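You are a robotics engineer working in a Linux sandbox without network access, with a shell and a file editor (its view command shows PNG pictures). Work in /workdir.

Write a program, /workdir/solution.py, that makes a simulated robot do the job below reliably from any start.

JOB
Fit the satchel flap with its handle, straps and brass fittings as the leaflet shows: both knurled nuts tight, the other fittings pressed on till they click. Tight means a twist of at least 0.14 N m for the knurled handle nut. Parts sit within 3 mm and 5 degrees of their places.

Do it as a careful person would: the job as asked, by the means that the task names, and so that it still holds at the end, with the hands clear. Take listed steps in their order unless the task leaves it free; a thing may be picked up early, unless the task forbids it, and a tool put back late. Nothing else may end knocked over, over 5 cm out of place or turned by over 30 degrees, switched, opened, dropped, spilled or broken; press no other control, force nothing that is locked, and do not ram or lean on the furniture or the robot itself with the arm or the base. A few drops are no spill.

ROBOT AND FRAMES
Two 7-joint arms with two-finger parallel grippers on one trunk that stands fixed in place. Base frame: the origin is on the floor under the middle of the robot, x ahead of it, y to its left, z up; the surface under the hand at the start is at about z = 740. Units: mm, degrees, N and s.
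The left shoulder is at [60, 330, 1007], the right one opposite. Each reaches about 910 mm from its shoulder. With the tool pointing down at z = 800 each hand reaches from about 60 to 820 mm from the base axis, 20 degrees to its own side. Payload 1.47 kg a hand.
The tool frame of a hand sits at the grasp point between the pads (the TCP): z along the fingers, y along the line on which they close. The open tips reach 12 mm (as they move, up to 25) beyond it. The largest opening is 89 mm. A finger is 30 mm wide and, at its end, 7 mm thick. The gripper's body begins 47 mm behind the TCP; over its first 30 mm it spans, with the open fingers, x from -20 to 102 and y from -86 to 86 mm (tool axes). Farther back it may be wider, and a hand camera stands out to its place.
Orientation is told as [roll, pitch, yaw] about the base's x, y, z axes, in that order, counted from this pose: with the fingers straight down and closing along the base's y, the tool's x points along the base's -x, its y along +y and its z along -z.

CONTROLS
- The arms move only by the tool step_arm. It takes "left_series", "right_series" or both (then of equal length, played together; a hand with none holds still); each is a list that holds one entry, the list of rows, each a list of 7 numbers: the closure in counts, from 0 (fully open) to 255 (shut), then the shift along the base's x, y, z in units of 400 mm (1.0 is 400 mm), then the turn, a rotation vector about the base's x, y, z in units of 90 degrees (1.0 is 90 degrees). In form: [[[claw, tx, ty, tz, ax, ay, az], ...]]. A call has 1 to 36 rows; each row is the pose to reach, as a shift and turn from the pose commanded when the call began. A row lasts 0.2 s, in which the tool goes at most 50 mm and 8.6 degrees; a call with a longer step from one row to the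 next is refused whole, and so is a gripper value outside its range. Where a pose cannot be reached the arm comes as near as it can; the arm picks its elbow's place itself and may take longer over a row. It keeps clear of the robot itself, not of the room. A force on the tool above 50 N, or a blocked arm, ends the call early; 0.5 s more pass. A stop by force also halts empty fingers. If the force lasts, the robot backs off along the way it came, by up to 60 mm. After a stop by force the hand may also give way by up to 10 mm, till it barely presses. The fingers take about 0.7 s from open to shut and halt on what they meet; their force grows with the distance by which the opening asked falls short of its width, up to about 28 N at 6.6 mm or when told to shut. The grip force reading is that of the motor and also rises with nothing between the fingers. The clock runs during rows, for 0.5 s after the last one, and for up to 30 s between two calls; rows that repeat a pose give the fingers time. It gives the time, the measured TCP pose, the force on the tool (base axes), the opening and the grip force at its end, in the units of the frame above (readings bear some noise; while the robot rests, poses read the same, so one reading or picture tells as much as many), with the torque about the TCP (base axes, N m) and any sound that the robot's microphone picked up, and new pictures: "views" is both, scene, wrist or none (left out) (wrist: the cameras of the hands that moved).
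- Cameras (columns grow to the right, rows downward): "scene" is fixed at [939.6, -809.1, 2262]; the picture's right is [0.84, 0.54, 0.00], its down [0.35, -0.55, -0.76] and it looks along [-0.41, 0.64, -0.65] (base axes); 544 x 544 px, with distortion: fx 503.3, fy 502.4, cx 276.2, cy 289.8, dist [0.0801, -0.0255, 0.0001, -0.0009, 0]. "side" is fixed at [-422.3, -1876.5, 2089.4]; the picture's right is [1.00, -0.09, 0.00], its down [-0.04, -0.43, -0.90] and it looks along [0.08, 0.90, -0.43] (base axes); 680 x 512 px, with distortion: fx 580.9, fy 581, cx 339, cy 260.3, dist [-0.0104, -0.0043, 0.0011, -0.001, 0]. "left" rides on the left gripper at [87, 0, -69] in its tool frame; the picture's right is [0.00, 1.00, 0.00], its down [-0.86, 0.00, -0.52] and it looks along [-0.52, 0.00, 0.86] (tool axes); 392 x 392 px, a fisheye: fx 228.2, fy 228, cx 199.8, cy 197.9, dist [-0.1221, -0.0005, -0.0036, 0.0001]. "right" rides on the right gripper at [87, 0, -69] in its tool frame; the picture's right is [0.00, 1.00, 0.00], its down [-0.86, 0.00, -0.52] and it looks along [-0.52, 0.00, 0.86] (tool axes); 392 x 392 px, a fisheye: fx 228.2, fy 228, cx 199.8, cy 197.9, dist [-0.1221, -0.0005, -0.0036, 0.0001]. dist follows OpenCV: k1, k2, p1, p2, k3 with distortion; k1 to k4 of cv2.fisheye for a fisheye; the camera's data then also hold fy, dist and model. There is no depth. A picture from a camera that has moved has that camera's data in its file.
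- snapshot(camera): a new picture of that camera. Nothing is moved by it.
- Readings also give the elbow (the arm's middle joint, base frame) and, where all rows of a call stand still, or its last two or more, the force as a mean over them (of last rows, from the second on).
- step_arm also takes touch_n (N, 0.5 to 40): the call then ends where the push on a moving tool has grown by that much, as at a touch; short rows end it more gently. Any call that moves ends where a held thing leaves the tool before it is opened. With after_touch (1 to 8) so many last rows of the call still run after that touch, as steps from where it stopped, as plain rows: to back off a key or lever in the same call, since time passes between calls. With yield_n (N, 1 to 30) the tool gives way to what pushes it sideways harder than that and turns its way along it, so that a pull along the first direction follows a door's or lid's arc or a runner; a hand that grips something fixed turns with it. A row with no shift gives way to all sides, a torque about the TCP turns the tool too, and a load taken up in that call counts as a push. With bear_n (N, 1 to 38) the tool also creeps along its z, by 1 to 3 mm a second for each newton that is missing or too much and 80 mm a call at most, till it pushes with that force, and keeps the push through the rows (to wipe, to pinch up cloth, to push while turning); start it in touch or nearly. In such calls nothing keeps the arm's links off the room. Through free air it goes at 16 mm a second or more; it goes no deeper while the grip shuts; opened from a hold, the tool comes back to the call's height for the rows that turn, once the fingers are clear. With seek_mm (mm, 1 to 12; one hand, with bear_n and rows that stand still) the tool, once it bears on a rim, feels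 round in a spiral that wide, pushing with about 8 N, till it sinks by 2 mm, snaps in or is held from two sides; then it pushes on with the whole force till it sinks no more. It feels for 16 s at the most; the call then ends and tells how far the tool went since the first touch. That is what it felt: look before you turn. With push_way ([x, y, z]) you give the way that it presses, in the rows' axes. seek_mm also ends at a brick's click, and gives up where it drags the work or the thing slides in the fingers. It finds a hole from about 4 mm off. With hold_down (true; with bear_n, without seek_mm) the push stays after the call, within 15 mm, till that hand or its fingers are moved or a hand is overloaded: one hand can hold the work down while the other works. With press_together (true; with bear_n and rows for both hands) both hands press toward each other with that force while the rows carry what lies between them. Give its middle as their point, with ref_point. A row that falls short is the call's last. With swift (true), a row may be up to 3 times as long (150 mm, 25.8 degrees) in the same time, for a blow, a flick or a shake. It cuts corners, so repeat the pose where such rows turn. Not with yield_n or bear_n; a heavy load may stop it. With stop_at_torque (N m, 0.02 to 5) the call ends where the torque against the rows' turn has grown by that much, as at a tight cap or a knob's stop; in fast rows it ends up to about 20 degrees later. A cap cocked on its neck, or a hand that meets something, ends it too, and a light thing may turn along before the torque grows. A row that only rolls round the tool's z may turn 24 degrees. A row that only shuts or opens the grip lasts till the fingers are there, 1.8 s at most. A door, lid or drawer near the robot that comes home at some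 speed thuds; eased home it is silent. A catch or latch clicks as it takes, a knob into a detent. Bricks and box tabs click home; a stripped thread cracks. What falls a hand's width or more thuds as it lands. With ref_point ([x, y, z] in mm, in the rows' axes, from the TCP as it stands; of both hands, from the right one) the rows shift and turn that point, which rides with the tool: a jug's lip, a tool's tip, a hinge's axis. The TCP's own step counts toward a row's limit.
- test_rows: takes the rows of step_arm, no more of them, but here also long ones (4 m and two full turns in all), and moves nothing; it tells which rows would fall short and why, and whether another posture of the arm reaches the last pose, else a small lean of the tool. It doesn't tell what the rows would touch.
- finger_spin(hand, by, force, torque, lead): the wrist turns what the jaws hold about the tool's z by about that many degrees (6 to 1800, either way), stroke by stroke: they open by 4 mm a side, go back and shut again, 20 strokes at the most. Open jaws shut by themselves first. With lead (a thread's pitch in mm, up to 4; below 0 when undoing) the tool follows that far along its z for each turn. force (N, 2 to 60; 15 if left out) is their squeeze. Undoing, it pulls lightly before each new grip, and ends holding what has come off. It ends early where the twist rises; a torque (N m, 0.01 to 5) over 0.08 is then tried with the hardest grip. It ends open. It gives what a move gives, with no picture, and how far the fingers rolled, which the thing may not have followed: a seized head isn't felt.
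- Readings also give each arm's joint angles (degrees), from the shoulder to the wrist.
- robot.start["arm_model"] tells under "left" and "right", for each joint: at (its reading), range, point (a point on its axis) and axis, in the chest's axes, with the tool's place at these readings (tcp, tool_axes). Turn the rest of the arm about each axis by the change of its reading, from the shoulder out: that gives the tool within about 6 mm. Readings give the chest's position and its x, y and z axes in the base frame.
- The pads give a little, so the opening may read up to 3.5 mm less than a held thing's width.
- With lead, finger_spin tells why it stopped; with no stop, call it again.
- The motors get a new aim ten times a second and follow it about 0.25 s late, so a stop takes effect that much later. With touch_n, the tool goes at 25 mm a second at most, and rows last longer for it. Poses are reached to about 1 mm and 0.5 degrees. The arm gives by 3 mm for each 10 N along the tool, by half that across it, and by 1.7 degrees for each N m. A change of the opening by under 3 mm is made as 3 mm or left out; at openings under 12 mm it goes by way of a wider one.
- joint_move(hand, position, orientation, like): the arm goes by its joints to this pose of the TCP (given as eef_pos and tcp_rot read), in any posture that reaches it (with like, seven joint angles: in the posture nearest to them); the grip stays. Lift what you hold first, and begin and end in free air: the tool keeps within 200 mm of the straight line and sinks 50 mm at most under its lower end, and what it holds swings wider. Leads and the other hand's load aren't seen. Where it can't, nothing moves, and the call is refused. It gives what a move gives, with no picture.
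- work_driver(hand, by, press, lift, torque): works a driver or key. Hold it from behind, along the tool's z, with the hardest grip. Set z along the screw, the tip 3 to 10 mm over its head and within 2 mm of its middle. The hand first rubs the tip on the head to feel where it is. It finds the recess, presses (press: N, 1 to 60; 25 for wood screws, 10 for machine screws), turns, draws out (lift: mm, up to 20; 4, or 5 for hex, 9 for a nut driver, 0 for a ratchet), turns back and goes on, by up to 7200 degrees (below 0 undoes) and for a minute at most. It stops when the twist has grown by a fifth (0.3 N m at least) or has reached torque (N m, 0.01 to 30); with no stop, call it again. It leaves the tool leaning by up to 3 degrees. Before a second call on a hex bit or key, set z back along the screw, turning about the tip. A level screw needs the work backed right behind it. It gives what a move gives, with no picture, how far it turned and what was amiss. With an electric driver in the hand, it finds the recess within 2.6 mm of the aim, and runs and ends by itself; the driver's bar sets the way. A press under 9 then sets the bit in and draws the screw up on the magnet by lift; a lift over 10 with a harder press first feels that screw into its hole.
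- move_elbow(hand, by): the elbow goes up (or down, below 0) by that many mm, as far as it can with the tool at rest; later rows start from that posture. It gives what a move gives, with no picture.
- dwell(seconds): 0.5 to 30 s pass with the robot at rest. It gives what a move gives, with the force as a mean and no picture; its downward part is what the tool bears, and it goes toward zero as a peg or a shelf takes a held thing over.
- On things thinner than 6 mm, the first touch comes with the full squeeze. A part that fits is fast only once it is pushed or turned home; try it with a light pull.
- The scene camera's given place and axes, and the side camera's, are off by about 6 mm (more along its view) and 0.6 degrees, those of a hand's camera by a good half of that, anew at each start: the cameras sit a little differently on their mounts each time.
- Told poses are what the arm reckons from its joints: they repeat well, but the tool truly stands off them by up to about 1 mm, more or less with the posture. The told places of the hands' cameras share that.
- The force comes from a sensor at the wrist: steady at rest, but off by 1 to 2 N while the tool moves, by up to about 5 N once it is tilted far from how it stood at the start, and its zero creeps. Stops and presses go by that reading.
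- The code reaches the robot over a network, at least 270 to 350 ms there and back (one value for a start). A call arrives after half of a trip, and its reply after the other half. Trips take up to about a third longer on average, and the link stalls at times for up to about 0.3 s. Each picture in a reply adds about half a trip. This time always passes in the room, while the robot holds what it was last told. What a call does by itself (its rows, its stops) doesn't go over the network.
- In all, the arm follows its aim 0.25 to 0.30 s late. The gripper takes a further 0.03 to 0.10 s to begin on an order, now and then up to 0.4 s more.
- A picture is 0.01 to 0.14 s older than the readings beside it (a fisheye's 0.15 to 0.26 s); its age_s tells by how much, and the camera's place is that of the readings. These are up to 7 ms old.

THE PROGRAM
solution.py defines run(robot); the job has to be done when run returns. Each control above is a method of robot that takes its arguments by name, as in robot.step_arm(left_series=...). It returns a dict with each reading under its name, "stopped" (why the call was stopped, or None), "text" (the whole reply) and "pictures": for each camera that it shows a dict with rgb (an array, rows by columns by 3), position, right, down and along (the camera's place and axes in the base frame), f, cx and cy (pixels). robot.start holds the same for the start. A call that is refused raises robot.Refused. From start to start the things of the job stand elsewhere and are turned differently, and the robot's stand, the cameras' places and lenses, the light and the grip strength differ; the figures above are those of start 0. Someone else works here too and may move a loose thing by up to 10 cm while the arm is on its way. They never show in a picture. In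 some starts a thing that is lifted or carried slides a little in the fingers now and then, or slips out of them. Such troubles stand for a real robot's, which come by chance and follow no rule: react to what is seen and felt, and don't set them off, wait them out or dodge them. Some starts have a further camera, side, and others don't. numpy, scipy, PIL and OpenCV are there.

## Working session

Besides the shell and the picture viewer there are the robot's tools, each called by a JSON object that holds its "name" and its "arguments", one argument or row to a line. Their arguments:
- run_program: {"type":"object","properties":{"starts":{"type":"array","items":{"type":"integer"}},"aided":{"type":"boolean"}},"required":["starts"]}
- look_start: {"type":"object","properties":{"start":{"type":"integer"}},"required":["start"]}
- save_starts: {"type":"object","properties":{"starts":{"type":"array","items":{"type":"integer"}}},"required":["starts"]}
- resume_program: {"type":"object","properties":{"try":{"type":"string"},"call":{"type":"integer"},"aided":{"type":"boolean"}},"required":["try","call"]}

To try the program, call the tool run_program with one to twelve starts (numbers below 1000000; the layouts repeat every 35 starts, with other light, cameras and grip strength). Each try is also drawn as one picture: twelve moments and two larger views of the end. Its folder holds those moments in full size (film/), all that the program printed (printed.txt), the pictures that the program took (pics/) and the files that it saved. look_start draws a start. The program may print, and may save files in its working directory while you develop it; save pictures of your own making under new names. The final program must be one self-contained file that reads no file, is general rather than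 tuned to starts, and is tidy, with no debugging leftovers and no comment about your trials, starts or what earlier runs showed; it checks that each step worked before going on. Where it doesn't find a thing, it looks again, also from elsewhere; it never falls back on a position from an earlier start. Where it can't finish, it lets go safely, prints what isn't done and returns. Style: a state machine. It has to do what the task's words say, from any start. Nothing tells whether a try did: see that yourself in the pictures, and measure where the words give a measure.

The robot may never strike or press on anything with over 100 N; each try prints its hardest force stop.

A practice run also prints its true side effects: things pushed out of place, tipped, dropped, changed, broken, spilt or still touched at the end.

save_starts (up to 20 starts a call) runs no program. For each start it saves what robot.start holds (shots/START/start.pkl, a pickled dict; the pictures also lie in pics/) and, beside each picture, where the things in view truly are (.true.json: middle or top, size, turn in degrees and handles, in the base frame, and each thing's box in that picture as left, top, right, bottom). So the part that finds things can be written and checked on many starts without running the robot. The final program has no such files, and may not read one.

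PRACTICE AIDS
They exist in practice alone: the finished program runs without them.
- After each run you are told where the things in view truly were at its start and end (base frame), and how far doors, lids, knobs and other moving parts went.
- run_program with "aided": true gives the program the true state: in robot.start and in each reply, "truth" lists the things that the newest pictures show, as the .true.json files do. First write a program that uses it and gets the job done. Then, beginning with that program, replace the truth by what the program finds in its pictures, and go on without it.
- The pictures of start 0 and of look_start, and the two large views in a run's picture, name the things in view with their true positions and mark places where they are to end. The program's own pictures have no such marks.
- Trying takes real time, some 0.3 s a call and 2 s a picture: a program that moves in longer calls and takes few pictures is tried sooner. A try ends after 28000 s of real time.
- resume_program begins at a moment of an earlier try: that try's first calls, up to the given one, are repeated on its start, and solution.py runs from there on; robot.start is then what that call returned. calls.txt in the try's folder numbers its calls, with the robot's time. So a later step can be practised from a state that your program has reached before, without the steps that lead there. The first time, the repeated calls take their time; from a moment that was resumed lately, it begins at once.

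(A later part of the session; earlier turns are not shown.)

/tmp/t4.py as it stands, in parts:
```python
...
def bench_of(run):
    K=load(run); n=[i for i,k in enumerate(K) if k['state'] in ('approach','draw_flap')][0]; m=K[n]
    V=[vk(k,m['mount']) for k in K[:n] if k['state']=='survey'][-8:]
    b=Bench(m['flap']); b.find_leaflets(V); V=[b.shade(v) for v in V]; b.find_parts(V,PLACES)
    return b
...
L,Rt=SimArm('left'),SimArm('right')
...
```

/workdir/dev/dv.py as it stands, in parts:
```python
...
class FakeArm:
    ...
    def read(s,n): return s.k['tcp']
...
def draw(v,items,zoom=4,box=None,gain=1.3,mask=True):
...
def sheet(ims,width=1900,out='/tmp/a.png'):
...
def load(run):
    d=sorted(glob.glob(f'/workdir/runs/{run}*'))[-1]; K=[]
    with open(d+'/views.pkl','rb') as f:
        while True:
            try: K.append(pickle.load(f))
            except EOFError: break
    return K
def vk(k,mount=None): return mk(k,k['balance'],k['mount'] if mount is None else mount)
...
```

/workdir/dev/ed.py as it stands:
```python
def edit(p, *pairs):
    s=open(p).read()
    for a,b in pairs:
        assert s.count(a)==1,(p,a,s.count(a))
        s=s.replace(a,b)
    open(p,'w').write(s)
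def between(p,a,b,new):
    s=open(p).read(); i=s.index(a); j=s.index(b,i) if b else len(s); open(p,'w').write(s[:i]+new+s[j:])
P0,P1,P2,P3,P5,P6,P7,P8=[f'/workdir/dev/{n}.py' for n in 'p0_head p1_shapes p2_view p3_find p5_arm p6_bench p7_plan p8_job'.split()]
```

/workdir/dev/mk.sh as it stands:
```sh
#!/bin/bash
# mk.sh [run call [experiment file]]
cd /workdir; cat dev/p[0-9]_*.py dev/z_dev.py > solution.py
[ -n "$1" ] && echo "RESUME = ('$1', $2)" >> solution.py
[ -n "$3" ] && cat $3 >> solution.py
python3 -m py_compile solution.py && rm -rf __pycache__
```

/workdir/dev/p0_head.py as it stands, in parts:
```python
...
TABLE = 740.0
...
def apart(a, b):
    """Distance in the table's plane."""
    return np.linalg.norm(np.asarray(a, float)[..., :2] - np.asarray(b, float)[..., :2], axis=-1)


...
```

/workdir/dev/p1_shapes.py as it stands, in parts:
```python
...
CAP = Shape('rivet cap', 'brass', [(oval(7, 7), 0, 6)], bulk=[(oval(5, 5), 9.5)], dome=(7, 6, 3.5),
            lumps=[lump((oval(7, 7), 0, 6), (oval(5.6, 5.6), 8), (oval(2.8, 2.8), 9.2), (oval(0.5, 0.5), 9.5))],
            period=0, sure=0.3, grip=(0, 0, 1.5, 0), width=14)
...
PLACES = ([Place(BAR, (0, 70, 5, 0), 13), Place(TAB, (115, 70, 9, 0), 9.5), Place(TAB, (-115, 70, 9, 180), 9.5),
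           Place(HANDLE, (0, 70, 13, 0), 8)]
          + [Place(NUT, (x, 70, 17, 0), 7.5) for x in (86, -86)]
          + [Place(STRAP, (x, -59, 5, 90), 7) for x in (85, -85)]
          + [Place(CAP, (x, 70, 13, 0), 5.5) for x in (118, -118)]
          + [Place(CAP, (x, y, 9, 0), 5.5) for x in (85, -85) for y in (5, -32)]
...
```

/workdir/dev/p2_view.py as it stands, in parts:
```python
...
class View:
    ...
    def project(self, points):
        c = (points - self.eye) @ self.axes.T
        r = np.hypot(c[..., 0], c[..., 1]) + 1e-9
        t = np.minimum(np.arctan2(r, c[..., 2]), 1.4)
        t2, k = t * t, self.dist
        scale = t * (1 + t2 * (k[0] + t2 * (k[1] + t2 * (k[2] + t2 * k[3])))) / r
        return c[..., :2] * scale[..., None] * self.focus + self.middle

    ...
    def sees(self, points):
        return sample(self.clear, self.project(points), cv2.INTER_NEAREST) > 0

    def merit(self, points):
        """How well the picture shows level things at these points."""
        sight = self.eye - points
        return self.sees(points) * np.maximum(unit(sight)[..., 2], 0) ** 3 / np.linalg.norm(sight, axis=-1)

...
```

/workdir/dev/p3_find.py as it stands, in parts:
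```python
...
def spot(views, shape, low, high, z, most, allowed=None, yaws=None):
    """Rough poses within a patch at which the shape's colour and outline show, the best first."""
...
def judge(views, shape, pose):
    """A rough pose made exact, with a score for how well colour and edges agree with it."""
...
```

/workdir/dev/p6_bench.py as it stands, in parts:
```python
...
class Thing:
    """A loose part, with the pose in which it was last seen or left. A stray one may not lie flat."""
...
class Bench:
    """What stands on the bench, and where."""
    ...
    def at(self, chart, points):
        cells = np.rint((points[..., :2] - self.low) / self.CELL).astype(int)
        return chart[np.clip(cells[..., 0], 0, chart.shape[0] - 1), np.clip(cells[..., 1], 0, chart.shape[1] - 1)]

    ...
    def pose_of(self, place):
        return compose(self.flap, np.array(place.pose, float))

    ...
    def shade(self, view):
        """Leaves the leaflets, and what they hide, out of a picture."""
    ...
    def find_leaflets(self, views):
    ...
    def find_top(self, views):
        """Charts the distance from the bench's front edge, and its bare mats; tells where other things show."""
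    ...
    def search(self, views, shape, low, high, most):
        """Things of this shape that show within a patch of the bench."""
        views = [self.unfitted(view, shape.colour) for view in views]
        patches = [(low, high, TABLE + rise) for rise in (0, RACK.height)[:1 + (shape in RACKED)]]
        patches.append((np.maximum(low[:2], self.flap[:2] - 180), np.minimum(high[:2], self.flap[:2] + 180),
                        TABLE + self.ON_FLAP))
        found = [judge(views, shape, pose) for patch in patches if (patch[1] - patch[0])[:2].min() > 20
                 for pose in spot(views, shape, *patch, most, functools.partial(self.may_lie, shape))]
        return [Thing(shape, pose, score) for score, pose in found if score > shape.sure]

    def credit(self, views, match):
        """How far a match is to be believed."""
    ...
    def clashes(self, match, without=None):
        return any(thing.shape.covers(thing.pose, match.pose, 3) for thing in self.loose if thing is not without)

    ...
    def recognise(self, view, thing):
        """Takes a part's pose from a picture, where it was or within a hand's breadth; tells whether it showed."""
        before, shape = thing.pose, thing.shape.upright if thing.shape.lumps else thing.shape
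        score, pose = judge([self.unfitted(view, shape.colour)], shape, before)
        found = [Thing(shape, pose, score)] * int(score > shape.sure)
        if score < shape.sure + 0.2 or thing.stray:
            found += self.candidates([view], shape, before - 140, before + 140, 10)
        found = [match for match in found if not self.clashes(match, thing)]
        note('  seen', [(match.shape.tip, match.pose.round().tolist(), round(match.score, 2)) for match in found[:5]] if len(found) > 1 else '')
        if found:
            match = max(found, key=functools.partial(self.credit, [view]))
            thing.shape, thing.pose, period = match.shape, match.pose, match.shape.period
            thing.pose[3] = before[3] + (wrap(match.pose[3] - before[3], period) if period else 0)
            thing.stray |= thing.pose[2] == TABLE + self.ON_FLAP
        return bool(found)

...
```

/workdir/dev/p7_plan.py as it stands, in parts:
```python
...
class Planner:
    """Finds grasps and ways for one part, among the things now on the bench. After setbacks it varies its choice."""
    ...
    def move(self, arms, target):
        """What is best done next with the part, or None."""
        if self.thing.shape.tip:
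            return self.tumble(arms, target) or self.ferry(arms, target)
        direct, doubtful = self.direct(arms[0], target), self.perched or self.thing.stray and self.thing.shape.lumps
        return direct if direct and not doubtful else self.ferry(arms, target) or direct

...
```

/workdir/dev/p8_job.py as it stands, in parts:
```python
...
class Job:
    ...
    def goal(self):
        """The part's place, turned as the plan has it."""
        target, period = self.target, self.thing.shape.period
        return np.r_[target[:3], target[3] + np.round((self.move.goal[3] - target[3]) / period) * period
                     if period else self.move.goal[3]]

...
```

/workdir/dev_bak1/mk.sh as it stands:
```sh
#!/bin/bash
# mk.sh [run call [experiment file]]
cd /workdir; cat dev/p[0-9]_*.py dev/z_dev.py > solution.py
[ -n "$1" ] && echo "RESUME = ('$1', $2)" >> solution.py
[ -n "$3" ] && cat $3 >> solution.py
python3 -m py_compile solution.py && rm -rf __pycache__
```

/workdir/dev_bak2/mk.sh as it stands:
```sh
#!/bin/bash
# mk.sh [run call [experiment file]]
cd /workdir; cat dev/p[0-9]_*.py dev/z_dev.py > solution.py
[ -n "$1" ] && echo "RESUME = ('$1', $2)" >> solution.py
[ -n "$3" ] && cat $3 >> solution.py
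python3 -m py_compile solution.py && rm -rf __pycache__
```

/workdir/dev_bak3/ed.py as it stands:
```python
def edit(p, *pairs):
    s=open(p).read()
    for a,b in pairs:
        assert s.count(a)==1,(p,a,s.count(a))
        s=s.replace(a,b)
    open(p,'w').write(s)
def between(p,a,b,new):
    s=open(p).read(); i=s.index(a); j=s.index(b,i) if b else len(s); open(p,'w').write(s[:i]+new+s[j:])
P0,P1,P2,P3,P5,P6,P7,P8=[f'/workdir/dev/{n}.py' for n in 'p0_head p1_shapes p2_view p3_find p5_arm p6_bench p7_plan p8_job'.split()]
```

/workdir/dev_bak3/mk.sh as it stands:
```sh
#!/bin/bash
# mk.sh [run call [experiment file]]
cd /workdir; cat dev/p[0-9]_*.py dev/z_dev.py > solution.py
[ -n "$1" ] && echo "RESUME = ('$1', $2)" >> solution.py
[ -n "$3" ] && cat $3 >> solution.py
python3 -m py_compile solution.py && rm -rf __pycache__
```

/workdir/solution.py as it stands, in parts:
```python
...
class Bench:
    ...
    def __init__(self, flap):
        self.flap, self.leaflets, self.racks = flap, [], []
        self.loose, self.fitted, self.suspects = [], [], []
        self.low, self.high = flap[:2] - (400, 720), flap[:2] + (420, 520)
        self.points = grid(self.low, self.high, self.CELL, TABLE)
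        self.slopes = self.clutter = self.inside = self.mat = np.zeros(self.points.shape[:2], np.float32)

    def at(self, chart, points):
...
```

```bash
cd /workdir; cp -r dev dev_bak4; dev/mk.sh; ls runs | tail -8; df -h /workdir | tail -1; du -sh runs
```

```text
031_start4
032_start4
033_start11
033_start18
033_start2
033_start5
033_start7
033_start9
/dev/vda        252G  3.0G   79G   4% /
1.5G	runs
```

{"name": "run_program", "arguments": {
  "starts": [2,5,7,9,3,4],
  "aided": true
}}

```text
start 2: the program crashed; ended at 28 s after 10 calls; force stops 0; side effects: none; picture: runs/034_start2/film.png
truly, at the start (base frame, mm): satchel flap middle [572.0, 201.0, 753.0], turned -82.0 degrees; handle bar middle [553.0, 439.0, 756.0], turned 1.0 degrees; pointed strap middle [552.0, 499.0, 756.0], turned -89.0 degrees; pointed strap middle [551.0, 559.0, 756.0], turned -89.0 degrees; ring tab middle [570.0, -24.0, 758.0], turned -29.0 degrees; ring tab middle [540.0, -77.0, 758.0], turned -29.0 degrees; rolled handle middle [407.0, 181.0, 765.0], turned -83.0 degrees; knurled handle nut middle [621.0, -207.0, 748.0], turned 165.0 degrees; strap keeper middle [693.0, -40.0, 744.0], turned 132.0 degrees; knurled handle nut middle [659.0, -148.0, 748.0], turned 69.0 degrees; strap keeper middle [581.0, -155.0, 744.0], turned -93.0 degrees; rivet cap middle [343.0, 112.0, 745.0], turned 119.0 degrees; rivet cap middle [493.0, -214.0, 745.0], turned 56.0 degrees; rivet cap middle [344.0, -109.0, 745.0], turned 89.0 degrees; rivet cap middle [422.0, 370.0, 745.0], turned -83.0 degrees; oval turn lock middle [457.0, -129.0, 749.0], turned 174.0 degrees
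truly, at the end (base frame, mm): satchel flap middle [572.0, 201.0, 753.0], turned -82.0 degrees; handle bar middle [553.0, 439.0, 756.0], turned 1.0 degrees; pointed strap middle [552.0, 499.0, 756.0], turned -89.0 degrees; pointed strap middle [551.0, 559.0, 756.0], turned -89.0 degrees; ring tab middle [570.0, -24.0, 758.0], turned -29.0 degrees; ring tab middle [540.0, -77.0, 758.0], turned -29.0 degrees; rolled handle middle [407.0, 181.0, 765.0], turned -83.0 degrees; knurled handle nut middle [621.0, -207.0, 748.0], turned 165.0 degrees; strap keeper middle [693.0, -40.0, 744.0], turned 132.0 degrees; knurled handle nut middle [659.0, -148.0, 748.0], turned 69.0 degrees; strap keeper middle [581.0, -155.0, 744.0], turned -93.0 degrees; rivet cap middle [799.0, -194.0, 745.0], turned -74.0 degrees; rivet cap middle [493.0, -214.0, 745.0], turned 56.0 degrees; rivet cap middle [760.0, -22.0, 745.0], turned -135.0 degrees; oval turn lock middle [457.0, -129.0, 749.0], turned 174.0 degrees; name card frame middle [396.0, -41.0, 744.0], turned -88.0 degrees
Traceback (most recent call last):
  File "solution.py", line 1822, in run
    j.run()
    ~~~~~^^
  File "solution.py", line 1283, in run
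    state = getattr(self, state.name.lower())()
  File "solution.py", line 1798, in g
    try: r = f(self)
             ~^^^^^^
  File "solution.py", line 1430, in calibrate
    views = [self.look(arm.within_reach(stance, 5, 0)) for stance in stances]
             ~~~~~~~~~^^^^^^^^^^^^^^^^^^^^^^^^^^^^^^^^
  File "solution.py", line 1312, in look
    self.travel(stance, rest=2, views='wrist')
    ~~~~~~~~~~~^^^^^^^^^^^^^^^^^^^^^^^^^^^^^^^
  File "solution.py", line 1305, in travel
    way = self.planner().route(self.arm, goal, self.load)
          ~~~~~~~~~~~~^^
  File "solution.py", line 1302, in planner
    return Planner(self.bench, self.thing, self.setbacks)
  File "solution.py", line 1049, in __init__
    self.taken = cv2.dilate(np.uint8(~bench.mat | (self.wide > 0)), disc(2))
                                     ^^^^^^^^^^
TypeError: ufunc 'invert' not supported for the input types, and the inputs could not be safely coerced to any supported types according to the casting rule ''safe''

start 5: the program crashed; ended at 30 s after 10 calls; force stops 0; side effects: none; picture: runs/034_start5/film.png
truly, at the start (base frame, mm): satchel flap middle [546.0, 278.0, 753.0], turned -88.0 degrees; handle bar middle [511.0, 534.0, 756.0], turned -11.0 degrees; pointed strap middle [524.0, 592.0, 756.0], turned -101.0 degrees; pointed strap middle [535.0, 651.0, 756.0], turned -101.0 degrees; ring tab middle [611.0, 69.0, 758.0], turned 12.0 degrees; ring tab middle [624.0, 10.0, 758.0], turned 12.0 degrees; rolled handle middle [377.0, 321.0, 765.0], turned 92.0 degrees; knurled handle nut middle [456.0, 14.0, 748.0], turned -108.0 degrees; strap keeper middle [456.0, -135.0, 744.0], turned -7.0 degrees; knurled handle nut middle [431.0, -40.0, 748.0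], turned 134.0 degrees; strap keeper middle [515.0, -183.0, 744.0], turned 139.0 degrees; rivet cap middle [324.0, 307.0, 745.0], turned -30.0 degrees; rivet cap middle [390.0, 104.0, 745.0], turned 8.0 degrees; rivet cap middle [391.0, 164.0, 745.0], turned 38.0 degrees; rivet cap middle [511.0, 54.0, 745.0], turned 131.0 degrees; rivet cap middle [486.0, -39.0, 745.0], turned 60.0 degrees
truly, at the end (base frame, mm): satchel flap middle [546.0, 278.0, 753.0], turned -88.0 degrees; handle bar middle [511.0, 534.0, 756.0], turned -11.0 degrees; pointed strap middle [524.0, 592.0, 756.0], turned -101.0 degrees; pointed strap middle [535.0, 651.0, 756.0], turned -101.0 degrees; ring tab middle [611.0, 69.0, 758.0], turned 12.0 degrees; ring tab middle [624.0, 10.0, 758.0], turned 12.0 degrees; rolled handle middle [377.0, 321.0, 765.0], turned 92.0 degrees; knurled handle nut middle [456.0, 14.0, 748.0], turned -108.0 degrees; strap keeper middle [456.0, -135.0, 744.0], turned -7.0 degrees; knurled handle nut middle [431.0, -40.0, 748.0], turned 134.0 degrees; strap keeper middle [515.0, -183.0, 744.0], turned 139.0 degrees; rivet cap middle [324.0, 307.0, 745.0], turned -30.0 degrees; rivet cap middle [390.0, 104.0, 745.0], turned 8.0 degrees; rivet cap middle [391.0, 164.0, 745.0], turned 38.0 degrees; rivet cap middle [511.0, 54.0, 745.0], turned 131.0 degrees; rivet cap middle [486.0, -39.0, 745.0], turned 60.0 degrees
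Traceback (most recent call last):
  File "solution.py", line 1822, in run
    j.run()
    ~~~~~^^
  File "solution.py", line 1283, in run
    state = getattr(self, state.name.lower())()
  File "solution.py", line 1798, in g
    try: r = f(self)
             ~^^^^^^
  File "solution.py", line 1430, in calibrate
    views = [self.look(arm.within_reach(stance, 5, 0)) for stance in stances]
             ~~~~~~~~~^^^^^^^^^^^^^^^^^^^^^^^^^^^^^^^^
  File "solution.py", line 1312, in look
    self.travel(stance, rest=2, views='wrist')
    ~~~~~~~~~~~^^^^^^^^^^^^^^^^^^^^^^^^^^^^^^^
  File "solution.py", line 1305, in travel
    way = self.planner().route(self.arm, goal, self.load)
          ~~~~~~~~~~~~^^
  File "solution.py", line 1302, in planner
    return Planner(self.bench, self.thing, self.setbacks)
  File "solution.py", line 1049, in __init__
    self.taken = cv2.dilate(np.uint8(~bench.mat | (self.wide > 0)), disc(2))
                                     ^^^^^^^^^^
TypeError: ufunc 'invert' not supported for the input types, and the inputs could not be safely coerced to any supported types according to the casting rule ''safe''

start 7: the program crashed; ended at 29 s after 10 calls; force stops 0; side effects: none; picture: runs/034_start7/film.png
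truly, at the start (base frame, mm): satchel flap middle [590.0, 276.0, 753.0], turned 90.0 degrees; handle bar middle [547.0, 470.0, 756.0], turned 0.0 degrees; pointed strap middle [548.0, 530.0, 756.0], turned -90.0 degrees; pointed strap middle [547.0, 590.0, 756.0], turned -90.0 degrees; ring tab middle [828.0, 106.0, 758.0], turned 2.0 degrees; ring tab middle [831.0, 46.0, 758.0], turned 2.0 degrees; rolled handle middle [447.0, 262.0, 765.0], turned -88.0 degrees; knurled handle nut middle [725.0, 140.0, 748.0], turned 22.0 degrees; strap keeper middle [651.0, 41.0, 744.0], turned 170.0 degrees; knurled handle nut middle [681.0, -128.0, 748.0], turned 143.0 degrees; strap keeper middle [857.0, -36.0, 744.0], turned 44.0 degrees; rivet cap middle [435.0, 85.0, 745.0], turned -37.0 degrees; rivet cap middle [620.0, -240.0, 745.0], turned 69.0 degrees; rivet cap middle [397.0, 221.0, 745.0], turned 178.0 degrees; rivet cap middle [423.0, -122.0, 745.0], turned -12.0 degrees; oval turn lock middle [455.0, -52.0, 749.0], turned -96.0 degrees
truly, at the end (base frame, mm): satchel flap middle [590.0, 276.0, 753.0], turned 90.0 degrees; handle bar middle [547.0, 470.0, 756.0], turned 0.0 degrees; pointed strap middle [548.0, 530.0, 756.0], turned -90.0 degrees; pointed strap middle [547.0, 590.0, 756.0], turned -90.0 degrees; ring tab middle [828.0, 106.0, 758.0], turned 2.0 degrees; ring tab middle [831.0, 46.0, 758.0], turned 2.0 degrees; rolled handle middle [447.0, 262.0, 765.0], turned -88.0 degrees; knurled handle nut middle [725.0, 140.0, 748.0], turned 22.0 degrees; strap keeper middle [651.0, 41.0, 744.0], turned 170.0 degrees; knurled handle nut middle [681.0, -128.0, 748.0], turned 143.0 degrees; strap keeper middle [857.0, -36.0, 744.0], turned 44.0 degrees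; rivet cap middle [642.0, 87.0, 745.0], turned 5.0 degrees; rivet cap middle [704.0, 60.0, 745.0], turned -16.0 degrees; rivet cap middle [620.0, -240.0, 745.0], turned 69.0 degrees; rivet cap middle [423.0, -122.0, 745.0], turned -12.0 degrees; oval turn lock middle [455.0, -52.0, 749.0], turned -96.0 degrees
Traceback (most recent call last):
  File "solution.py", line 1822, in run
    j.run()
    ~~~~~^^
  File "solution.py", line 1283, in run
    state = getattr(self, state.name.lower())()
  File "solution.py", line 1798, in g
    try: r = f(self)
             ~^^^^^^
  File "solution.py", line 1430, in calibrate
    views = [self.look(arm.within_reach(stance, 5, 0)) for stance in stances]
             ~~~~~~~~~^^^^^^^^^^^^^^^^^^^^^^^^^^^^^^^^
  File "solution.py", line 1312, in look
    self.travel(stance, rest=2, views='wrist')
    ~~~~~~~~~~~^^^^^^^^^^^^^^^^^^^^^^^^^^^^^^^
  File "solution.py", line 1305, in travel
    way = self.planner().route(self.arm, goal, self.load)
          ~~~~~~~~~~~~^^
  File "solution.py", line 1302, in planner
    return Planner(self.bench, self.thing, self.setbacks)
  File "solution.py", line 1049, in __init__
    self.taken = cv2.dilate(np.uint8(~bench.mat | (self.wide > 0)), disc(2))
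                                     ^^^^^^^^^^
TypeError: ufunc 'invert' not supported for the input types, and the inputs could not be safely coerced to any supported types according to the casting rule ''safe''

start 9: the program crashed; ended at 29 s after 10 calls; force stops 0; side effects: none; picture: runs/034_start9/film.png
truly, at the start (base frame, mm): satchel flap middle [414.0, 229.0, 753.0], turned -84.0 degrees; handle bar middle [480.0, 449.0, 756.0], turned 0.0 degrees; pointed strap middle [481.0, 509.0, 756.0], turned -90.0 degrees; pointed strap middle [481.0, 569.0, 756.0], turned -90.0 degrees; ring tab middle [399.0, -28.0, 758.0], turned 21.0 degrees; ring tab middle [421.0, -84.0, 758.0], turned 21.0 degrees; rolled handle middle [228.0, 272.0, 765.0], turned 74.0 degrees; knurled handle nut middle [263.0, 49.0, 748.0], turned 23.0 degrees; strap keeper middle [299.0, -109.0, 744.0], turned 169.0 degrees; knurled handle nut middle [436.0, 38.0, 748.0], turned 5.0 degrees; strap keeper middle [267.0, 101.0, 744.0], turned -90.0 degrees; rivet cap middle [481.0, -242.0, 745.0], turned -29.0 degrees; rivet cap middle [357.0, -143.0, 745.0], turned 56.0 degrees; rivet cap middle [230.0, -134.0, 745.0], turned -147.0 degrees; rivet cap middle [215.0, 42.0, 745.0], turned -91.0 degrees; rivet cap middle [400.0, -233.0, 745.0], turned 137.0 degrees
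truly, at the end (base frame, mm): satchel flap middle [414.0, 229.0, 753.0], turned -84.0 degrees; handle bar middle [480.0, 449.0, 756.0], turned 0.0 degrees; pointed strap middle [481.0, 509.0, 756.0], turned -90.0 degrees; pointed strap middle [481.0, 569.0, 756.0], turned -90.0 degrees; ring tab middle [399.0, -28.0, 758.0], turned 21.0 degrees; ring tab middle [421.0, -84.0, 758.0], turned 21.0 degrees; rolled handle middle [228.0, 272.0, 765.0], turned 74.0 degrees; knurled handle nut middle [263.0, 49.0, 748.0], turned 23.0 degrees; strap keeper middle [299.0, -109.0, 744.0], turned 169.0 degrees; knurled handle nut middle [436.0, 38.0, 748.0], turned 5.0 degrees; strap keeper middle [267.0, 101.0, 744.0], turned -90.0 degrees; rivet cap middle [481.0, -242.0, 745.0], turned -29.0 degrees; rivet cap middle [357.0, -143.0, 745.0], turned 56.0 degrees; rivet cap middle [230.0, -134.0, 745.0], turned -147.0 degrees; rivet cap middle [400.0, -233.0, 745.0], turned 137.0 degrees; rivet cap middle [535.0, -52.0, 745.0], turned 88.0 degrees
Traceback (most recent call last):
  File "solution.py", line 1822, in run
    j.run()
    ~~~~~^^
  File "solution.py", line 1283, in run
    state = getattr(self, state.name.lower())()
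  File "solution.py", line 1798, in g
    try: r = f(self)
             ~^^^^^^
  File "solution.py", line 1430, in calibrate
    views = [self.look(arm.within_reach(stance, 5, 0)) for stance in stances]
             ~~~~~~~~~^^^^^^^^^^^^^^^^^^^^^^^^^^^^^^^^
  File "solution.py", line 1312, in look
    self.travel(stance, rest=2, views='wrist')
    ~~~~~~~~~~~^^^^^^^^^^^^^^^^^^^^^^^^^^^^^^^
  File "solution.py", line 1305, in travel
    way = self.planner().route(self.arm, goal, self.load)
          ~~~~~~~~~~~~^^
  File "solution.py", line 1302, in planner
    return Planner(self.bench, self.thing, self.setbacks)
  File "solution.py", line 1049, in __init__
    self.taken = cv2.dilate(np.uint8(~bench.mat | (self.wide > 0)), disc(2))
                                     ^^^^^^^^^^
TypeError: ufunc 'invert' not supported for the input types, and the inputs could not be safely coerced to any supported types according to the casting rule ''safe''

start 3: the program crashed; ended at 30 s after 10 calls; force stops 0; side effects: none; picture: runs/034_start3/film.png
truly, at the start (base frame, mm): satchel flap middle [662.0, 236.0, 753.0], turned -93.0 degrees; handle bar middle [622.0, 484.0, 756.0], turned 0.0 degrees; pointed strap middle [623.0, 544.0, 756.0], turned -90.0 degrees; pointed strap middle [623.0, 604.0, 756.0], turned -90.0 degrees; ring tab middle [669.0, -17.0, 758.0], turned 3.0 degrees; ring tab middle [672.0, -77.0, 758.0], turned 3.0 degrees; rolled handle middle [462.0, 349.0, 765.0], turned 63.0 degrees; knurled handle nut middle [698.0, 52.0, 748.0], turned 127.0 degrees; strap keeper middle [695.0, -142.0, 744.0], turned 132.0 degrees; knurled handle nut middle [485.0, -160.0, 748.0], turned -30.0 degrees; strap keeper middle [549.0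, -143.0, 744.0], turned 63.0 degrees; rivet cap middle [639.0, -183.0, 745.0], turned -155.0 degrees; rivet cap middle [507.0, 145.0, 745.0], turned 8.0 degrees; rivet cap middle [533.0, -55.0, 745.0], turned 157.0 degrees; rivet cap middle [470.0, -86.0, 745.0], turned -42.0 degrees; rivet cap middle [407.0, -27.0, 745.0], turned 102.0 degrees
truly, at the end (base frame, mm): satchel flap middle [662.0, 236.0, 753.0], turned -93.0 degrees; handle bar middle [622.0, 484.0, 756.0], turned 0.0 degrees; pointed strap middle [623.0, 544.0, 756.0], turned -90.0 degrees; pointed strap middle [623.0, 604.0, 756.0], turned -90.0 degrees; ring tab middle [669.0, -17.0, 758.0], turned 3.0 degrees; ring tab middle [672.0, -77.0, 758.0], turned 3.0 degrees; rolled handle middle [462.0, 349.0, 765.0], turned 63.0 degrees; knurled handle nut middle [698.0, 52.0, 748.0], turned 127.0 degrees; strap keeper middle [695.0, -142.0, 744.0], turned 132.0 degrees; knurled handle nut middle [485.0, -160.0, 748.0], turned -30.0 degrees; strap keeper middle [549.0, -143.0, 744.0], turned 63.0 degrees; rivet cap middle [639.0, -183.0, 745.0], turned -155.0 degrees; oval turn lock middle [811.0, -72.0, 749.0], turned 61.0 degrees; name card frame middle [538.0, 32.0, 744.0], turned -82.0 degrees; tab rest middle [669.0, -47.0, 747.0], turned -87.0 degrees; thumb nut middle [500.0, -615.0, 747.0], turned -90.0 degrees
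Traceback (most recent call last):
  File "solution.py", line 1822, in run
    j.run()
    ~~~~~^^
  File "solution.py", line 1283, in run
    state = getattr(self, state.name.lower())()
  File "solution.py", line 1798, in g
    try: r = f(self)
             ~^^^^^^
  File "solution.py", line 1430, in calibrate
    views = [self.look(arm.within_reach(stance, 5, 0)) for stance in stances]
             ~~~~~~~~~^^^^^^^^^^^^^^^^^^^^^^^^^^^^^^^^
  File "solution.py", line 1312, in look
    self.travel(stance, rest=2, views='wrist')
    ~~~~~~~~~~~^^^^^^^^^^^^^^^^^^^^^^^^^^^^^^^
  File "solution.py", line 1305, in travel
    way = self.planner().route(self.arm, goal, self.load)
          ~~~~~~~~~~~~^^
  File "solution.py", line 1302, in planner
    return Planner(self.bench, self.thing, self.setbacks)
  File "solution.py", line 1049, in __init__
    self.taken = cv2.dilate(np.uint8(~bench.mat | (self.wide > 0)), disc(2))
                                     ^^^^^^^^^^
TypeError: ufunc 'invert' not supported for the input types, and the inputs could not be safely coerced to any supported types according to the casting rule ''safe''

start 4: the program crashed; ended at 30 s after 10 calls; force stops 0; side effects: none; picture: runs/034_start4/film.png
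truly, at the start (base frame, mm): satchel flap middle [620.0, 268.0, 753.0], turned -91.0 degrees; handle bar middle [622.0, 531.0, 756.0], turned -6.0 degrees; pointed strap middle [629.0, 591.0, 756.0], turned -96.0 degrees; pointed strap middle [635.0, 650.0, 756.0], turned -96.0 degrees; ring tab middle [639.0, 43.0, 758.0], turned 11.0 degrees; ring tab middle [650.0, -15.0, 758.0], turned 11.0 degrees; rolled handle middle [439.0, 311.0, 765.0], turned 94.0 degrees; knurled handle nut middle [488.0, -199.0, 748.0], turned 150.0 degrees; strap keeper middle [540.0, -1.0, 744.0], turned 89.0 degrees; knurled handle nut middle [414.0, -72.0, 748.0], turned -35.0 degrees; strap keeper middle [663.0, -144.0, 744.0], turned 165.0 degrees; rivet cap middle [430.0, 63.0, 745.0], turned 84.0 degrees; rivet cap middle [480.0, -39.0, 745.0], turned 94.0 degrees; rivet cap middle [522.0, 54.0, 745.0], turned 21.0 degrees; rivet cap middle [373.0, 380.0, 745.0], turned 98.0 degrees; rivet cap middle [381.0, 160.0, 745.0], turned 177.0 degrees
truly, at the end (base frame, mm): satchel flap middle [620.0, 268.0, 753.0], turned -91.0 degrees; handle bar middle [622.0, 531.0, 756.0], turned -6.0 degrees; pointed strap middle [629.0, 591.0, 756.0], turned -96.0 degrees; pointed strap middle [635.0, 650.0, 756.0], turned -96.0 degrees; ring tab middle [639.0, 43.0, 758.0], turned 11.0 degrees; ring tab middle [650.0, -15.0, 758.0], turned 11.0 degrees; rolled handle middle [439.0, 311.0, 765.0], turned 94.0 degrees; knurled handle nut middle [488.0, -199.0, 748.0], turned 150.0 degrees; strap keeper middle [540.0, -1.0, 744.0], turned 89.0 degrees; knurled handle nut middle [414.0, -72.0, 748.0], turned -35.0 degrees; strap keeper middle [663.0, -144.0, 744.0], turned 165.0 degrees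; rivet cap middle [556.0, -79.0, 745.0], turned -99.0 degrees; oval turn lock middle [412.0, -180.0, 749.0], turned -144.0 degrees; name card frame middle [741.0, -48.0, 744.0], turned 60.0 degrees; thumb nut middle [450.0, -625.0, 747.0], turned -90.0 degrees; tab rest middle [642.0, 14.0, 747.0], turned -79.0 degrees
Traceback (most recent call last):
  File "solution.py", line 1822, in run
    j.run()
    ~~~~~^^
  File "solution.py", line 1283, in run
    state = getattr(self, state.name.lower())()
  File "solution.py", line 1798, in g
    try: r = f(self)
             ~^^^^^^
  File "solution.py", line 1430, in calibrate
    views = [self.look(arm.within_reach(stance, 5, 0)) for stance in stances]
             ~~~~~~~~~^^^^^^^^^^^^^^^^^^^^^^^^^^^^^^^^
  File "solution.py", line 1312, in look
    self.travel(stance, rest=2, views='wrist')
    ~~~~~~~~~~~^^^^^^^^^^^^^^^^^^^^^^^^^^^^^^^
  File "solution.py", line 1305, in travel
    way = self.planner().route(self.arm, goal, self.load)
          ~~~~~~~~~~~~^^
  File "solution.py", line 1302, in planner
    return Planner(self.bench, self.thing, self.setbacks)
  File "solution.py", line 1049, in __init__
    self.taken = cv2.dilate(np.uint8(~bench.mat | (self.wide > 0)), disc(2))
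                                     ^^^^^^^^^^
TypeError: ufunc 'invert' not supported for the input types, and the inputs could not be safely coerced to any supported types according to the casting rule ''safe''
```

```bash
cd /workdir; python3 - <<'E'
exec(open('/workdir/dev/ed.py').read())
edit(P6,("""        self.slopes = self.clutter = self.inside = self.mat = np.zeros(self.points.shape[:2], np.float32)
""","""        self.slopes = self.clutter = self.inside = np.zeros(self.points.shape[:2], np.float32)
        self.mat = np.zeros(self.points.shape[:2], bool)
"""))
E
dev/mk.sh; python3 -m pyflakes solution.py 2>&1 | head; rm -rf runs/034_*; cat /tmp/t4.py | head -60; cat dev/dv.py
```

```text
python3.13: No module named pyflakes
exec(open('/workdir/dev/dv.py').read())
def bench_of(run):
    K=load(run); n=[i for i,k in enumerate(K) if k['state'] in ('approach','draw_flap')][0]; m=K[n]
    V=[vk(k,m['mount']) for k in K[:n] if k['state']=='survey'][-8:]
    b=Bench(m['flap']); b.find_leaflets(V); V=[b.shade(v) for v in V]; b.find_parts(V,PLACES)
    return b
class R: pass
class SimArm(Arm):
    stance=None; opening=30.
    def __init__(s,hand):
        s.hand=hand; s.side=-1 if hand=='left' else 1; s.shoulder=np.array([60,-330*s.side,1007.])
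def cached(run):
    import os
    f=f'/tmp/bench_{run}.pkl'
    if not os.path.exists(f):
        b=bench_of(run); b.loose=[(t.shape.name,t.pose,t.score) for t in b.loose]; pickle.dump(b.__dict__,open(f,'wb'))
    b=object.__new__(Bench); b.__dict__.update(pickle.load(open(f,'rb'))); b.loose=[Thing(SH[n],p,s) for n,p,s in b.loose]
    return b
L,Rt=SimArm('left'),SimArm('right')
def chart_im(b):
    h=np.maximum(b.heights(0),b.slopes); im=np.dstack([np.clip(h*6,0,255)]*3); im[...,2]+=60*b.mat*(h<=0); im[...,0]+=60*(b.inside<0)*(h<=0)
    return np.ascontiguousarray(np.clip(im,0,255).astype(np.uint8))
import sys; sys.path.insert(0,"/workdir/dev")
import glob,json,pickle,time
import numpy as np
from PIL import Image
np.set_printoptions(suppress=True,linewidth=170,precision=2)
exec(''.join(open(f).read() for f in sorted(glob.glob('/workdir/dev/p[0-9]_*.py'))))
class FakeArm:
    def __init__(s,k,balance,mount):
        s.k=k; s.axes=k['axes']; s.opening=k['opening']; s.balance=balance; s.mount=np.array(mount,float)
        x=s.axes[:,0]; s.stance=np.r_[k['tcp'],bearing(x),np.degrees(np.arcsin(x[2])),0]
    def read(s,n): return s.k['tcp']
def mk(k,balance,mount=np.zeros(6)): return View(k['pic'],FakeArm(k,balance,mount))
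def survey(run):
    K=pickle.load(open(f'/workdir/runs/{run}/survey.pkl','rb')); b=white_balance(K[0]['pic']['rgb'])
    return [mk(k,b) for k in K[2:]]
def draw(v,items,zoom=4,box=None,gain=1.3,mask=True):
    im=np.clip(v.rgb*gain,0,255)
    if mask: im[v.clear==0]+=np.array([0,30,60])
    im=cv2.resize(np.clip(im,0,255).astype(np.uint8),None,fx=zoom,fy=zoom,interpolation=cv2.INTER_CUBIC)
    al=[]
    for sh,pose in items:
        P=sh.edges(local(pose,v.eye))[0] if sh.rims else sh.probes[:,:2].reshape(-1,3)
        uv=(v.project(carry(pose,P))+.5)*zoom-.5; al.append(uv)
        for u in uv: cv2.circle(im,(int(round(u[0]*8)),int(round(u[1]*8))),6,(0,255,255),-1,cv2.LINE_AA,3)
    if isinstance(box,str):
        al=np.vstack(al); a=np.clip(al.min(0)-8*zoom,0,None).astype(int); b=(al.max(0)+8*zoom).astype(int); im=im[a[1]:b[1],a[0]:b[0]]
    elif box is not None: im=im[box[1]*zoom:box[3]*zoom,box[0]*zoom:box[2]*zoom]
    return im
def sheet(ims,width=1900,out='/tmp/a.png'):
    rows=[[]];w=0
    for i in ims:
        if i.size==0: continue
        if i.shape[1]>width: i=i[:,:width]
        if w+i.shape[1]>width: rows.append([]);w=0
        rows[-1].append(i);w+=i.shape[1]+3
    o=[]
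    for r in rows:
        H=max(i.shape[0] for i in r); a=np.hstack([np.pad(i,((0,H-i.shape[0]+3),(0,3),(0,0))) for i in r]); o.append(a)
    W=max(a.shape[1] for a in o)
    Image.fromarray(np.vstack([np.pad(a,((0,0),(0,W-a.shape[1]),(0,0))) for a in o])).save(out)
def load(run):
    d=sorted(glob.glob(f'/workdir/runs/{run}*'))[-1]; K=[]
    with open(d+'/views.pkl','rb') as f:
        while True:
            try: K.append(pickle.load(f))
            except EOFError: break
    return K
def vk(k,mount=None): return mk(k,k['balance'],k['mount'] if mount is None else mount)
SH={s.name:s for s in LARGEST_FIRST}
```

```bash
cd /workdir; sed -i 's/^class FakeArm:/def note(*a): pass\nclass FakeArm:/' dev/dv.py; cp /tmp/t4.py dev/t4.py; cat > /tmp/sm.py <<'E'
exec(open('/workdir/dev/t4.py').read())
L.most_cramp=Rt.most_cramp=80.
for run in ('033_start9','033_start5'):
    t=time.time(); b=bench_of(run); print(run,len(b.loose),round(time.time()-t))
    for place in PLACES:
        th=[t for t in b.loose if t.shape.upright is place.shape]
        if not th: print('missing',place.shape.name); continue
        th=min(th,key=lambda t:apart(t.pose,L.shoulder)); t=time.time()
        p=Planner(b,th,0); m=p.move((L,Rt),b.pose_of(place))
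        print(place.shape.name, th.pose.round(), th.stray, m and (round(m.cost),m.arm.hand,np.round(m.grasp),m.goal.round(),m.ferry is not None), round(time.time()-t,1))
        b.loose.remove(th); b.fitted.append(place)
E
python3 /tmp/sm.py
```

```text
033_start9 18 36
handle bar [481. 450. 754. 180.] False (1, 'left', array([180.,   0.,   0.,   0.]), array([484., 235., 745., 456.]), False) 0.0
ring tab [400. -28. 754.  21.] False (1, 'left', array([0., 0., 0., 0.]), array([496., 121., 749., 276.]), False) 0.0
ring tab [421. -84. 754.  21.] False (3, 'left', array([0., 0., 0., 0.]), array([472., 350., 749., 456.]), False) 0.0
rolled handle [230. 272. 740.  73.] False (12, 'right', array([0., 0., 0., 0.]), array([266., -16., 740.,  60.]), True) 0.2
knurled handle nut [264.  48. 740.   0.] False (0, 'left', array([285.,   0.,   0.,   0.]), array([493., 150., 757., 366.]), False) 0.0
knurled handle nut [437.  37. 740.   0.] False (1, 'left', array([255.,   0.,   0.,   0.]), array([475., 321., 757., 396.]), False) 0.0
pointed strap [482. 510. 754.  -0.] False (4, 'left', array([0., 0., 0., 0.]), array([365., 137., 745., 366.]), False) 0.0
pointed strap [484. 570. 754. 360.] False (16, 'left', array([0., 0., 0., 0.]), array([347., 306., 745., 366.]), False) 0.0
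rivet cap [215.  41. 740.   0.] False (23, 'left', array([210.,  15.,   0.,   0.]), array([496., 118., 753., 426.]), False) 0.0
rivet cap [ 230. -135.  740.    0.] False (23, 'left', array([345.,  15.,   0.,   0.]), array([471., 353., 753., 471.]), False) 0.0
rivet cap [ 357. -144.  740.    0.] False (5, 'left', array([300.,   0.,   0.,   0.]), array([428., 144., 749., 396.]), False) 0.0
rivet cap [535. -54. 740.   0.] False (5, 'left', array([315.,   0.,   0.,   0.]), array([391., 140., 749., 381.]), False) 0.0
rivet cap [ 401. -234.  740.    0.] False (5, 'left', array([300.,   0.,   0.,   0.]), array([410., 313., 749., 411.]), False) 0.0
rivet cap [ 482. -244.  740.    0.] False (21, 'left', array([300.,  15.,   0.,   0.]), array([373., 309., 749., 501.]), False) 0.0
strap keeper [268. 100. 740.  90.] False (1, 'left', array([180.,   0.,   0.,   0.]), array([352., 136., 745., 456.]), False) 0.0
strap keeper [ 299. -110.  740.  169.] False (20, 'left', array([180.,   0.,   0.,   0.]), array([334., 305., 745., 456.]), False) 0.0
name card frame [ 310. -228.  740.   91.] False (14, 'left', array([180.,   0.,   0.,   0.]), array([409., 227., 745., 456.]), False) 0.0
oval turn lock [ 470. -148.  740.  181.] False (4, 'left', array([180.,   0.,   0.,   0.]), array([343., 220., 745., 456.]), False) 0.0
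033_start5 17 40
handle bar [511. 533. 754. 169.] False (1, 'left', array([180.,   0.,   0.,   0.]), array([616., 280., 745., 452.]), False) 0.0
ring tab [611.  69. 754.  14.] False (1, 'left', array([0., 0., 0., 0.]), array([621., 165., 749., 272.]), False) 0.0
ring tab [624.  11. 754.  13.] False (1, 'left', array([0., 0., 0., 0.]), array([612., 395., 749., 452.]), False) 0.0
rolled handle [376. 320. 740.  92.] False (15, 'left', array([180.,   0.,   0.,   0.]), array([616., 280., 753., 452.]), False) 0.0
knurled handle nut [455.  13. 740.   0.] False (0, 'left', array([315.,   0.,   0.,   0.]), array([620., 194., 757., 332.]), False) 0.0
knurled handle nut [430. -40. 740.   0.] False (1, 'left', array([315.,   0.,   0.,   0.]), array([613., 366., 757., 482.]), False) 0.0
pointed strap [524. 592. 754. 349.] False (4, 'left', array([0., 0., 0., 0.]), array([491., 190., 745., 362.]), False) 0.0
pointed strap [534. 651. 754. 349.] False (4, 'left', array([0., 0., 0., 0.]), array([484., 360., 745., 362.]), False) 0.0
rivet cap [390. 163. 740.   0.] False (23, 'left', array([60., 15.,  0.,  0.]), array([621., 162., 753., 572.]), False) 0.0
rivet cap [389. 103. 740.   0.] False (24, 'left', array([45., 15.,  0.,  0.]), array([612., 398., 753., 407.]), False) 0.0
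rivet cap [511.  54. 740.   0.] False (5, 'left', array([330.,   0.,   0.,   0.]), array([555., 193., 749., 377.]), False) 0.0
rivet cap [417. -87. 740.   0.] False (5, 'left', array([315.,   0.,   0.,   0.]), array([518., 191., 749., 392.]), False) 0.0
rivet cap [486. -40. 740.   0.] False (1, 'left', array([315.,   0.,   0.,   0.]), array([548., 362., 749., 482.]), False) 0.0
missing rivet cap
strap keeper [ 456. -136.  740.  173.] False (1, 'left', array([180.,   0.,   0.,   0.]), array([478., 190., 745., 452.]), False) 0.0
strap keeper [ 515. -184.  740.  139.] False (1, 'left', array([180.,   0.,   0.,   0.]), array([471., 359., 745., 272.]), False) 0.0
name card frame [ 708. -149.  740.   76.] False (12, 'right', array([0., 0., 0., 0.]), array([609., -93., 740.,  20.]), True) 0.2
oval turn lock [339.  91. 740. 183.] False (1, 'left', array([180.,   0.,   0.,   0.]), array([475., 274., 745., 452.]), False) 0.0
```

```bash
cd /workdir; grep -m1 'parts' runs/033_start5/log.txt | cut -c1-600; cat > /tmp/sm2.py <<'E'
exec(open('/workdir/dev/t4.py').read())
K=load('033_start5'); n=[i for i,k in enumerate(K) if k['state'] in ('approach','draw_flap')][0]; m=K[n]
V=[vk(k,m['mount']) for k in K[:n] if k['state']=='survey'][-8:]
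p=np.array([324,307,740,0.])
ims=[]
for v in V:
    print(v.eye.round(), v.sees(p[:3]), v.merit(p[:3])*1000, judge([v],CAP,p) if v.sees(p[:3]) else '', v.project(p[:3]))
    u=v.project(p[:3]).astype(int)
    if 20<u[0]<370 and 20<u[1]<370: ims.append(draw(v,[(CAP,p)],4,(u[0]-20,u[1]-20,u[0]+20,u[1]+20)))
sheet(ims)
b=Bench(m['flap']); b.find_leaflets(V); V=[b.shade(v) for v in V]; b.find_top(V); print(b.at(b.inside,p[:3]))
print(spot(V,CAP,p-60,p+60,TABLE,5))
E
python3 /tmp/sm2.py
```

```text
  parts bar(511,533,754):0.28 handle(376,320,740):0.44 strap(525,592,754):0.39 strap(538,651,754):0.35 tab(611,69,754):0.42 tab(624,11,754):0.41 frame(708,-149,740):0.54 lock(339,91,740):0.53 keeper(456,-136,740):0.54 keeper(515,-184,740):0.44 nut(455,13,740):0.58 nut(430,-40,740):0.56 cap(417,-87,740):0.49 cap(486,-40,740):0.44 cap(389,103,740):0.44 cap(511,54,740):0.43 cap(390,163,740):0.39 [546.5 277.3 740.  272.3] [-4.09  1.46 -3.44 -0.23  0.49 -0.08]
[ 678.  260. 1133.] True 0.7625724961202633 (np.float64(0.3395753072677775), array([322.64, 305.16, 740.  ,   0.  ])) [196.02 298.07]
[ 675.  626. 1135.] False 0.0  [249.59 325.43]
[ 661.  528. 1114.] True 0.5709714277316392 (np.float64(0.2612010342307686), array([322.54, 304.26, 740.  ,   0.  ])) [241.74 256.02]
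[ 699.  305. 1137.] True 0.703525613624004 (np.float64(0.26234974192510546), array([320.84, 304.4 , 740.  ,   0.  ])) [204.18 312.29]
[ 606.   47. 1147.] False 0.0  [155.51 348.37]
[ 607. -185. 1147.] False 0.0  [143.05 378.08]
[ 387. -186. 1147.] False 0.0  [122.2  360.27]
[ 484.  -28. 1132.] True 0.7094617704107136 (np.float64(0.22167633520884486), array([322.24, 306.04, 740.  ,   0.  ])) [133.13 283.16]
46.0
[array([326., 305., 740.,   0.])]
```

View /tmp/a.png

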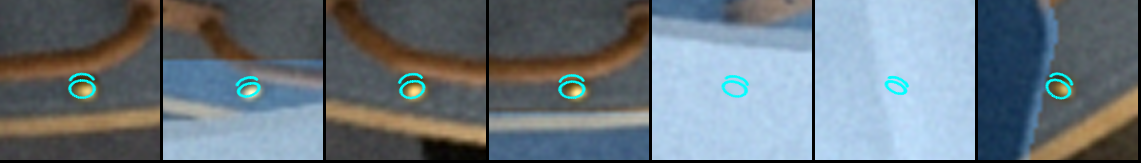

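```bash
cd /workdir; python3 - <<'E'
exec(open('/workdir/dev/ed.py').read())
edit(P6,('''        """Things of this shape that show within a patch of the bench."""''','''        """Matches for this shape within a patch of the bench, doubtful ones too."""'''),
("if score > shape.sure]\n\n    def credit","if score > 0.7 * shape.sure]\n\n    def credit"),
("""        found = [Thing(shape, pose, score)] * int(score > shape.sure)
""","""        found = [Thing(shape, pose, score)]
"""),
("if not self.clashes(match, thing)]","if match.score > shape.sure and not self.clashes(match, thing)]"))
E
dev/mk.sh; sed -i 's/033_start9.,.033_start5./033_start5'"'"',/' /tmp/sm.py; python3 /tmp/sm.py | cut -c1-100 | grep -E 'cap|start'
```

```text
033_start5 18 42
rivet cap [322. 306. 740.   0.] False (28, 'left', array([120.,  15.,   0.,   0.]), array([621., 162
rivet cap [390. 163. 740.   0.] False (24, 'left', array([60., 15.,  0.,  0.]), array([612., 398., 7
rivet cap [389. 103. 740.   0.] False (5, 'left', array([0., 0., 0., 0.]), array([555., 193., 749., 
rivet cap [511.  54. 740.   0.] False (5, 'left', array([330.,   0.,   0.,   0.]), array([518., 191.
rivet cap [417. -87. 740.   0.] False (1, 'left', array([315.,   0.,   0.,   0.]), array([548., 362.
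rivet cap [486. -40. 740.   0.] False (5, 'left', array([315.,   0.,   0.,   0.]), array([511., 361.
```

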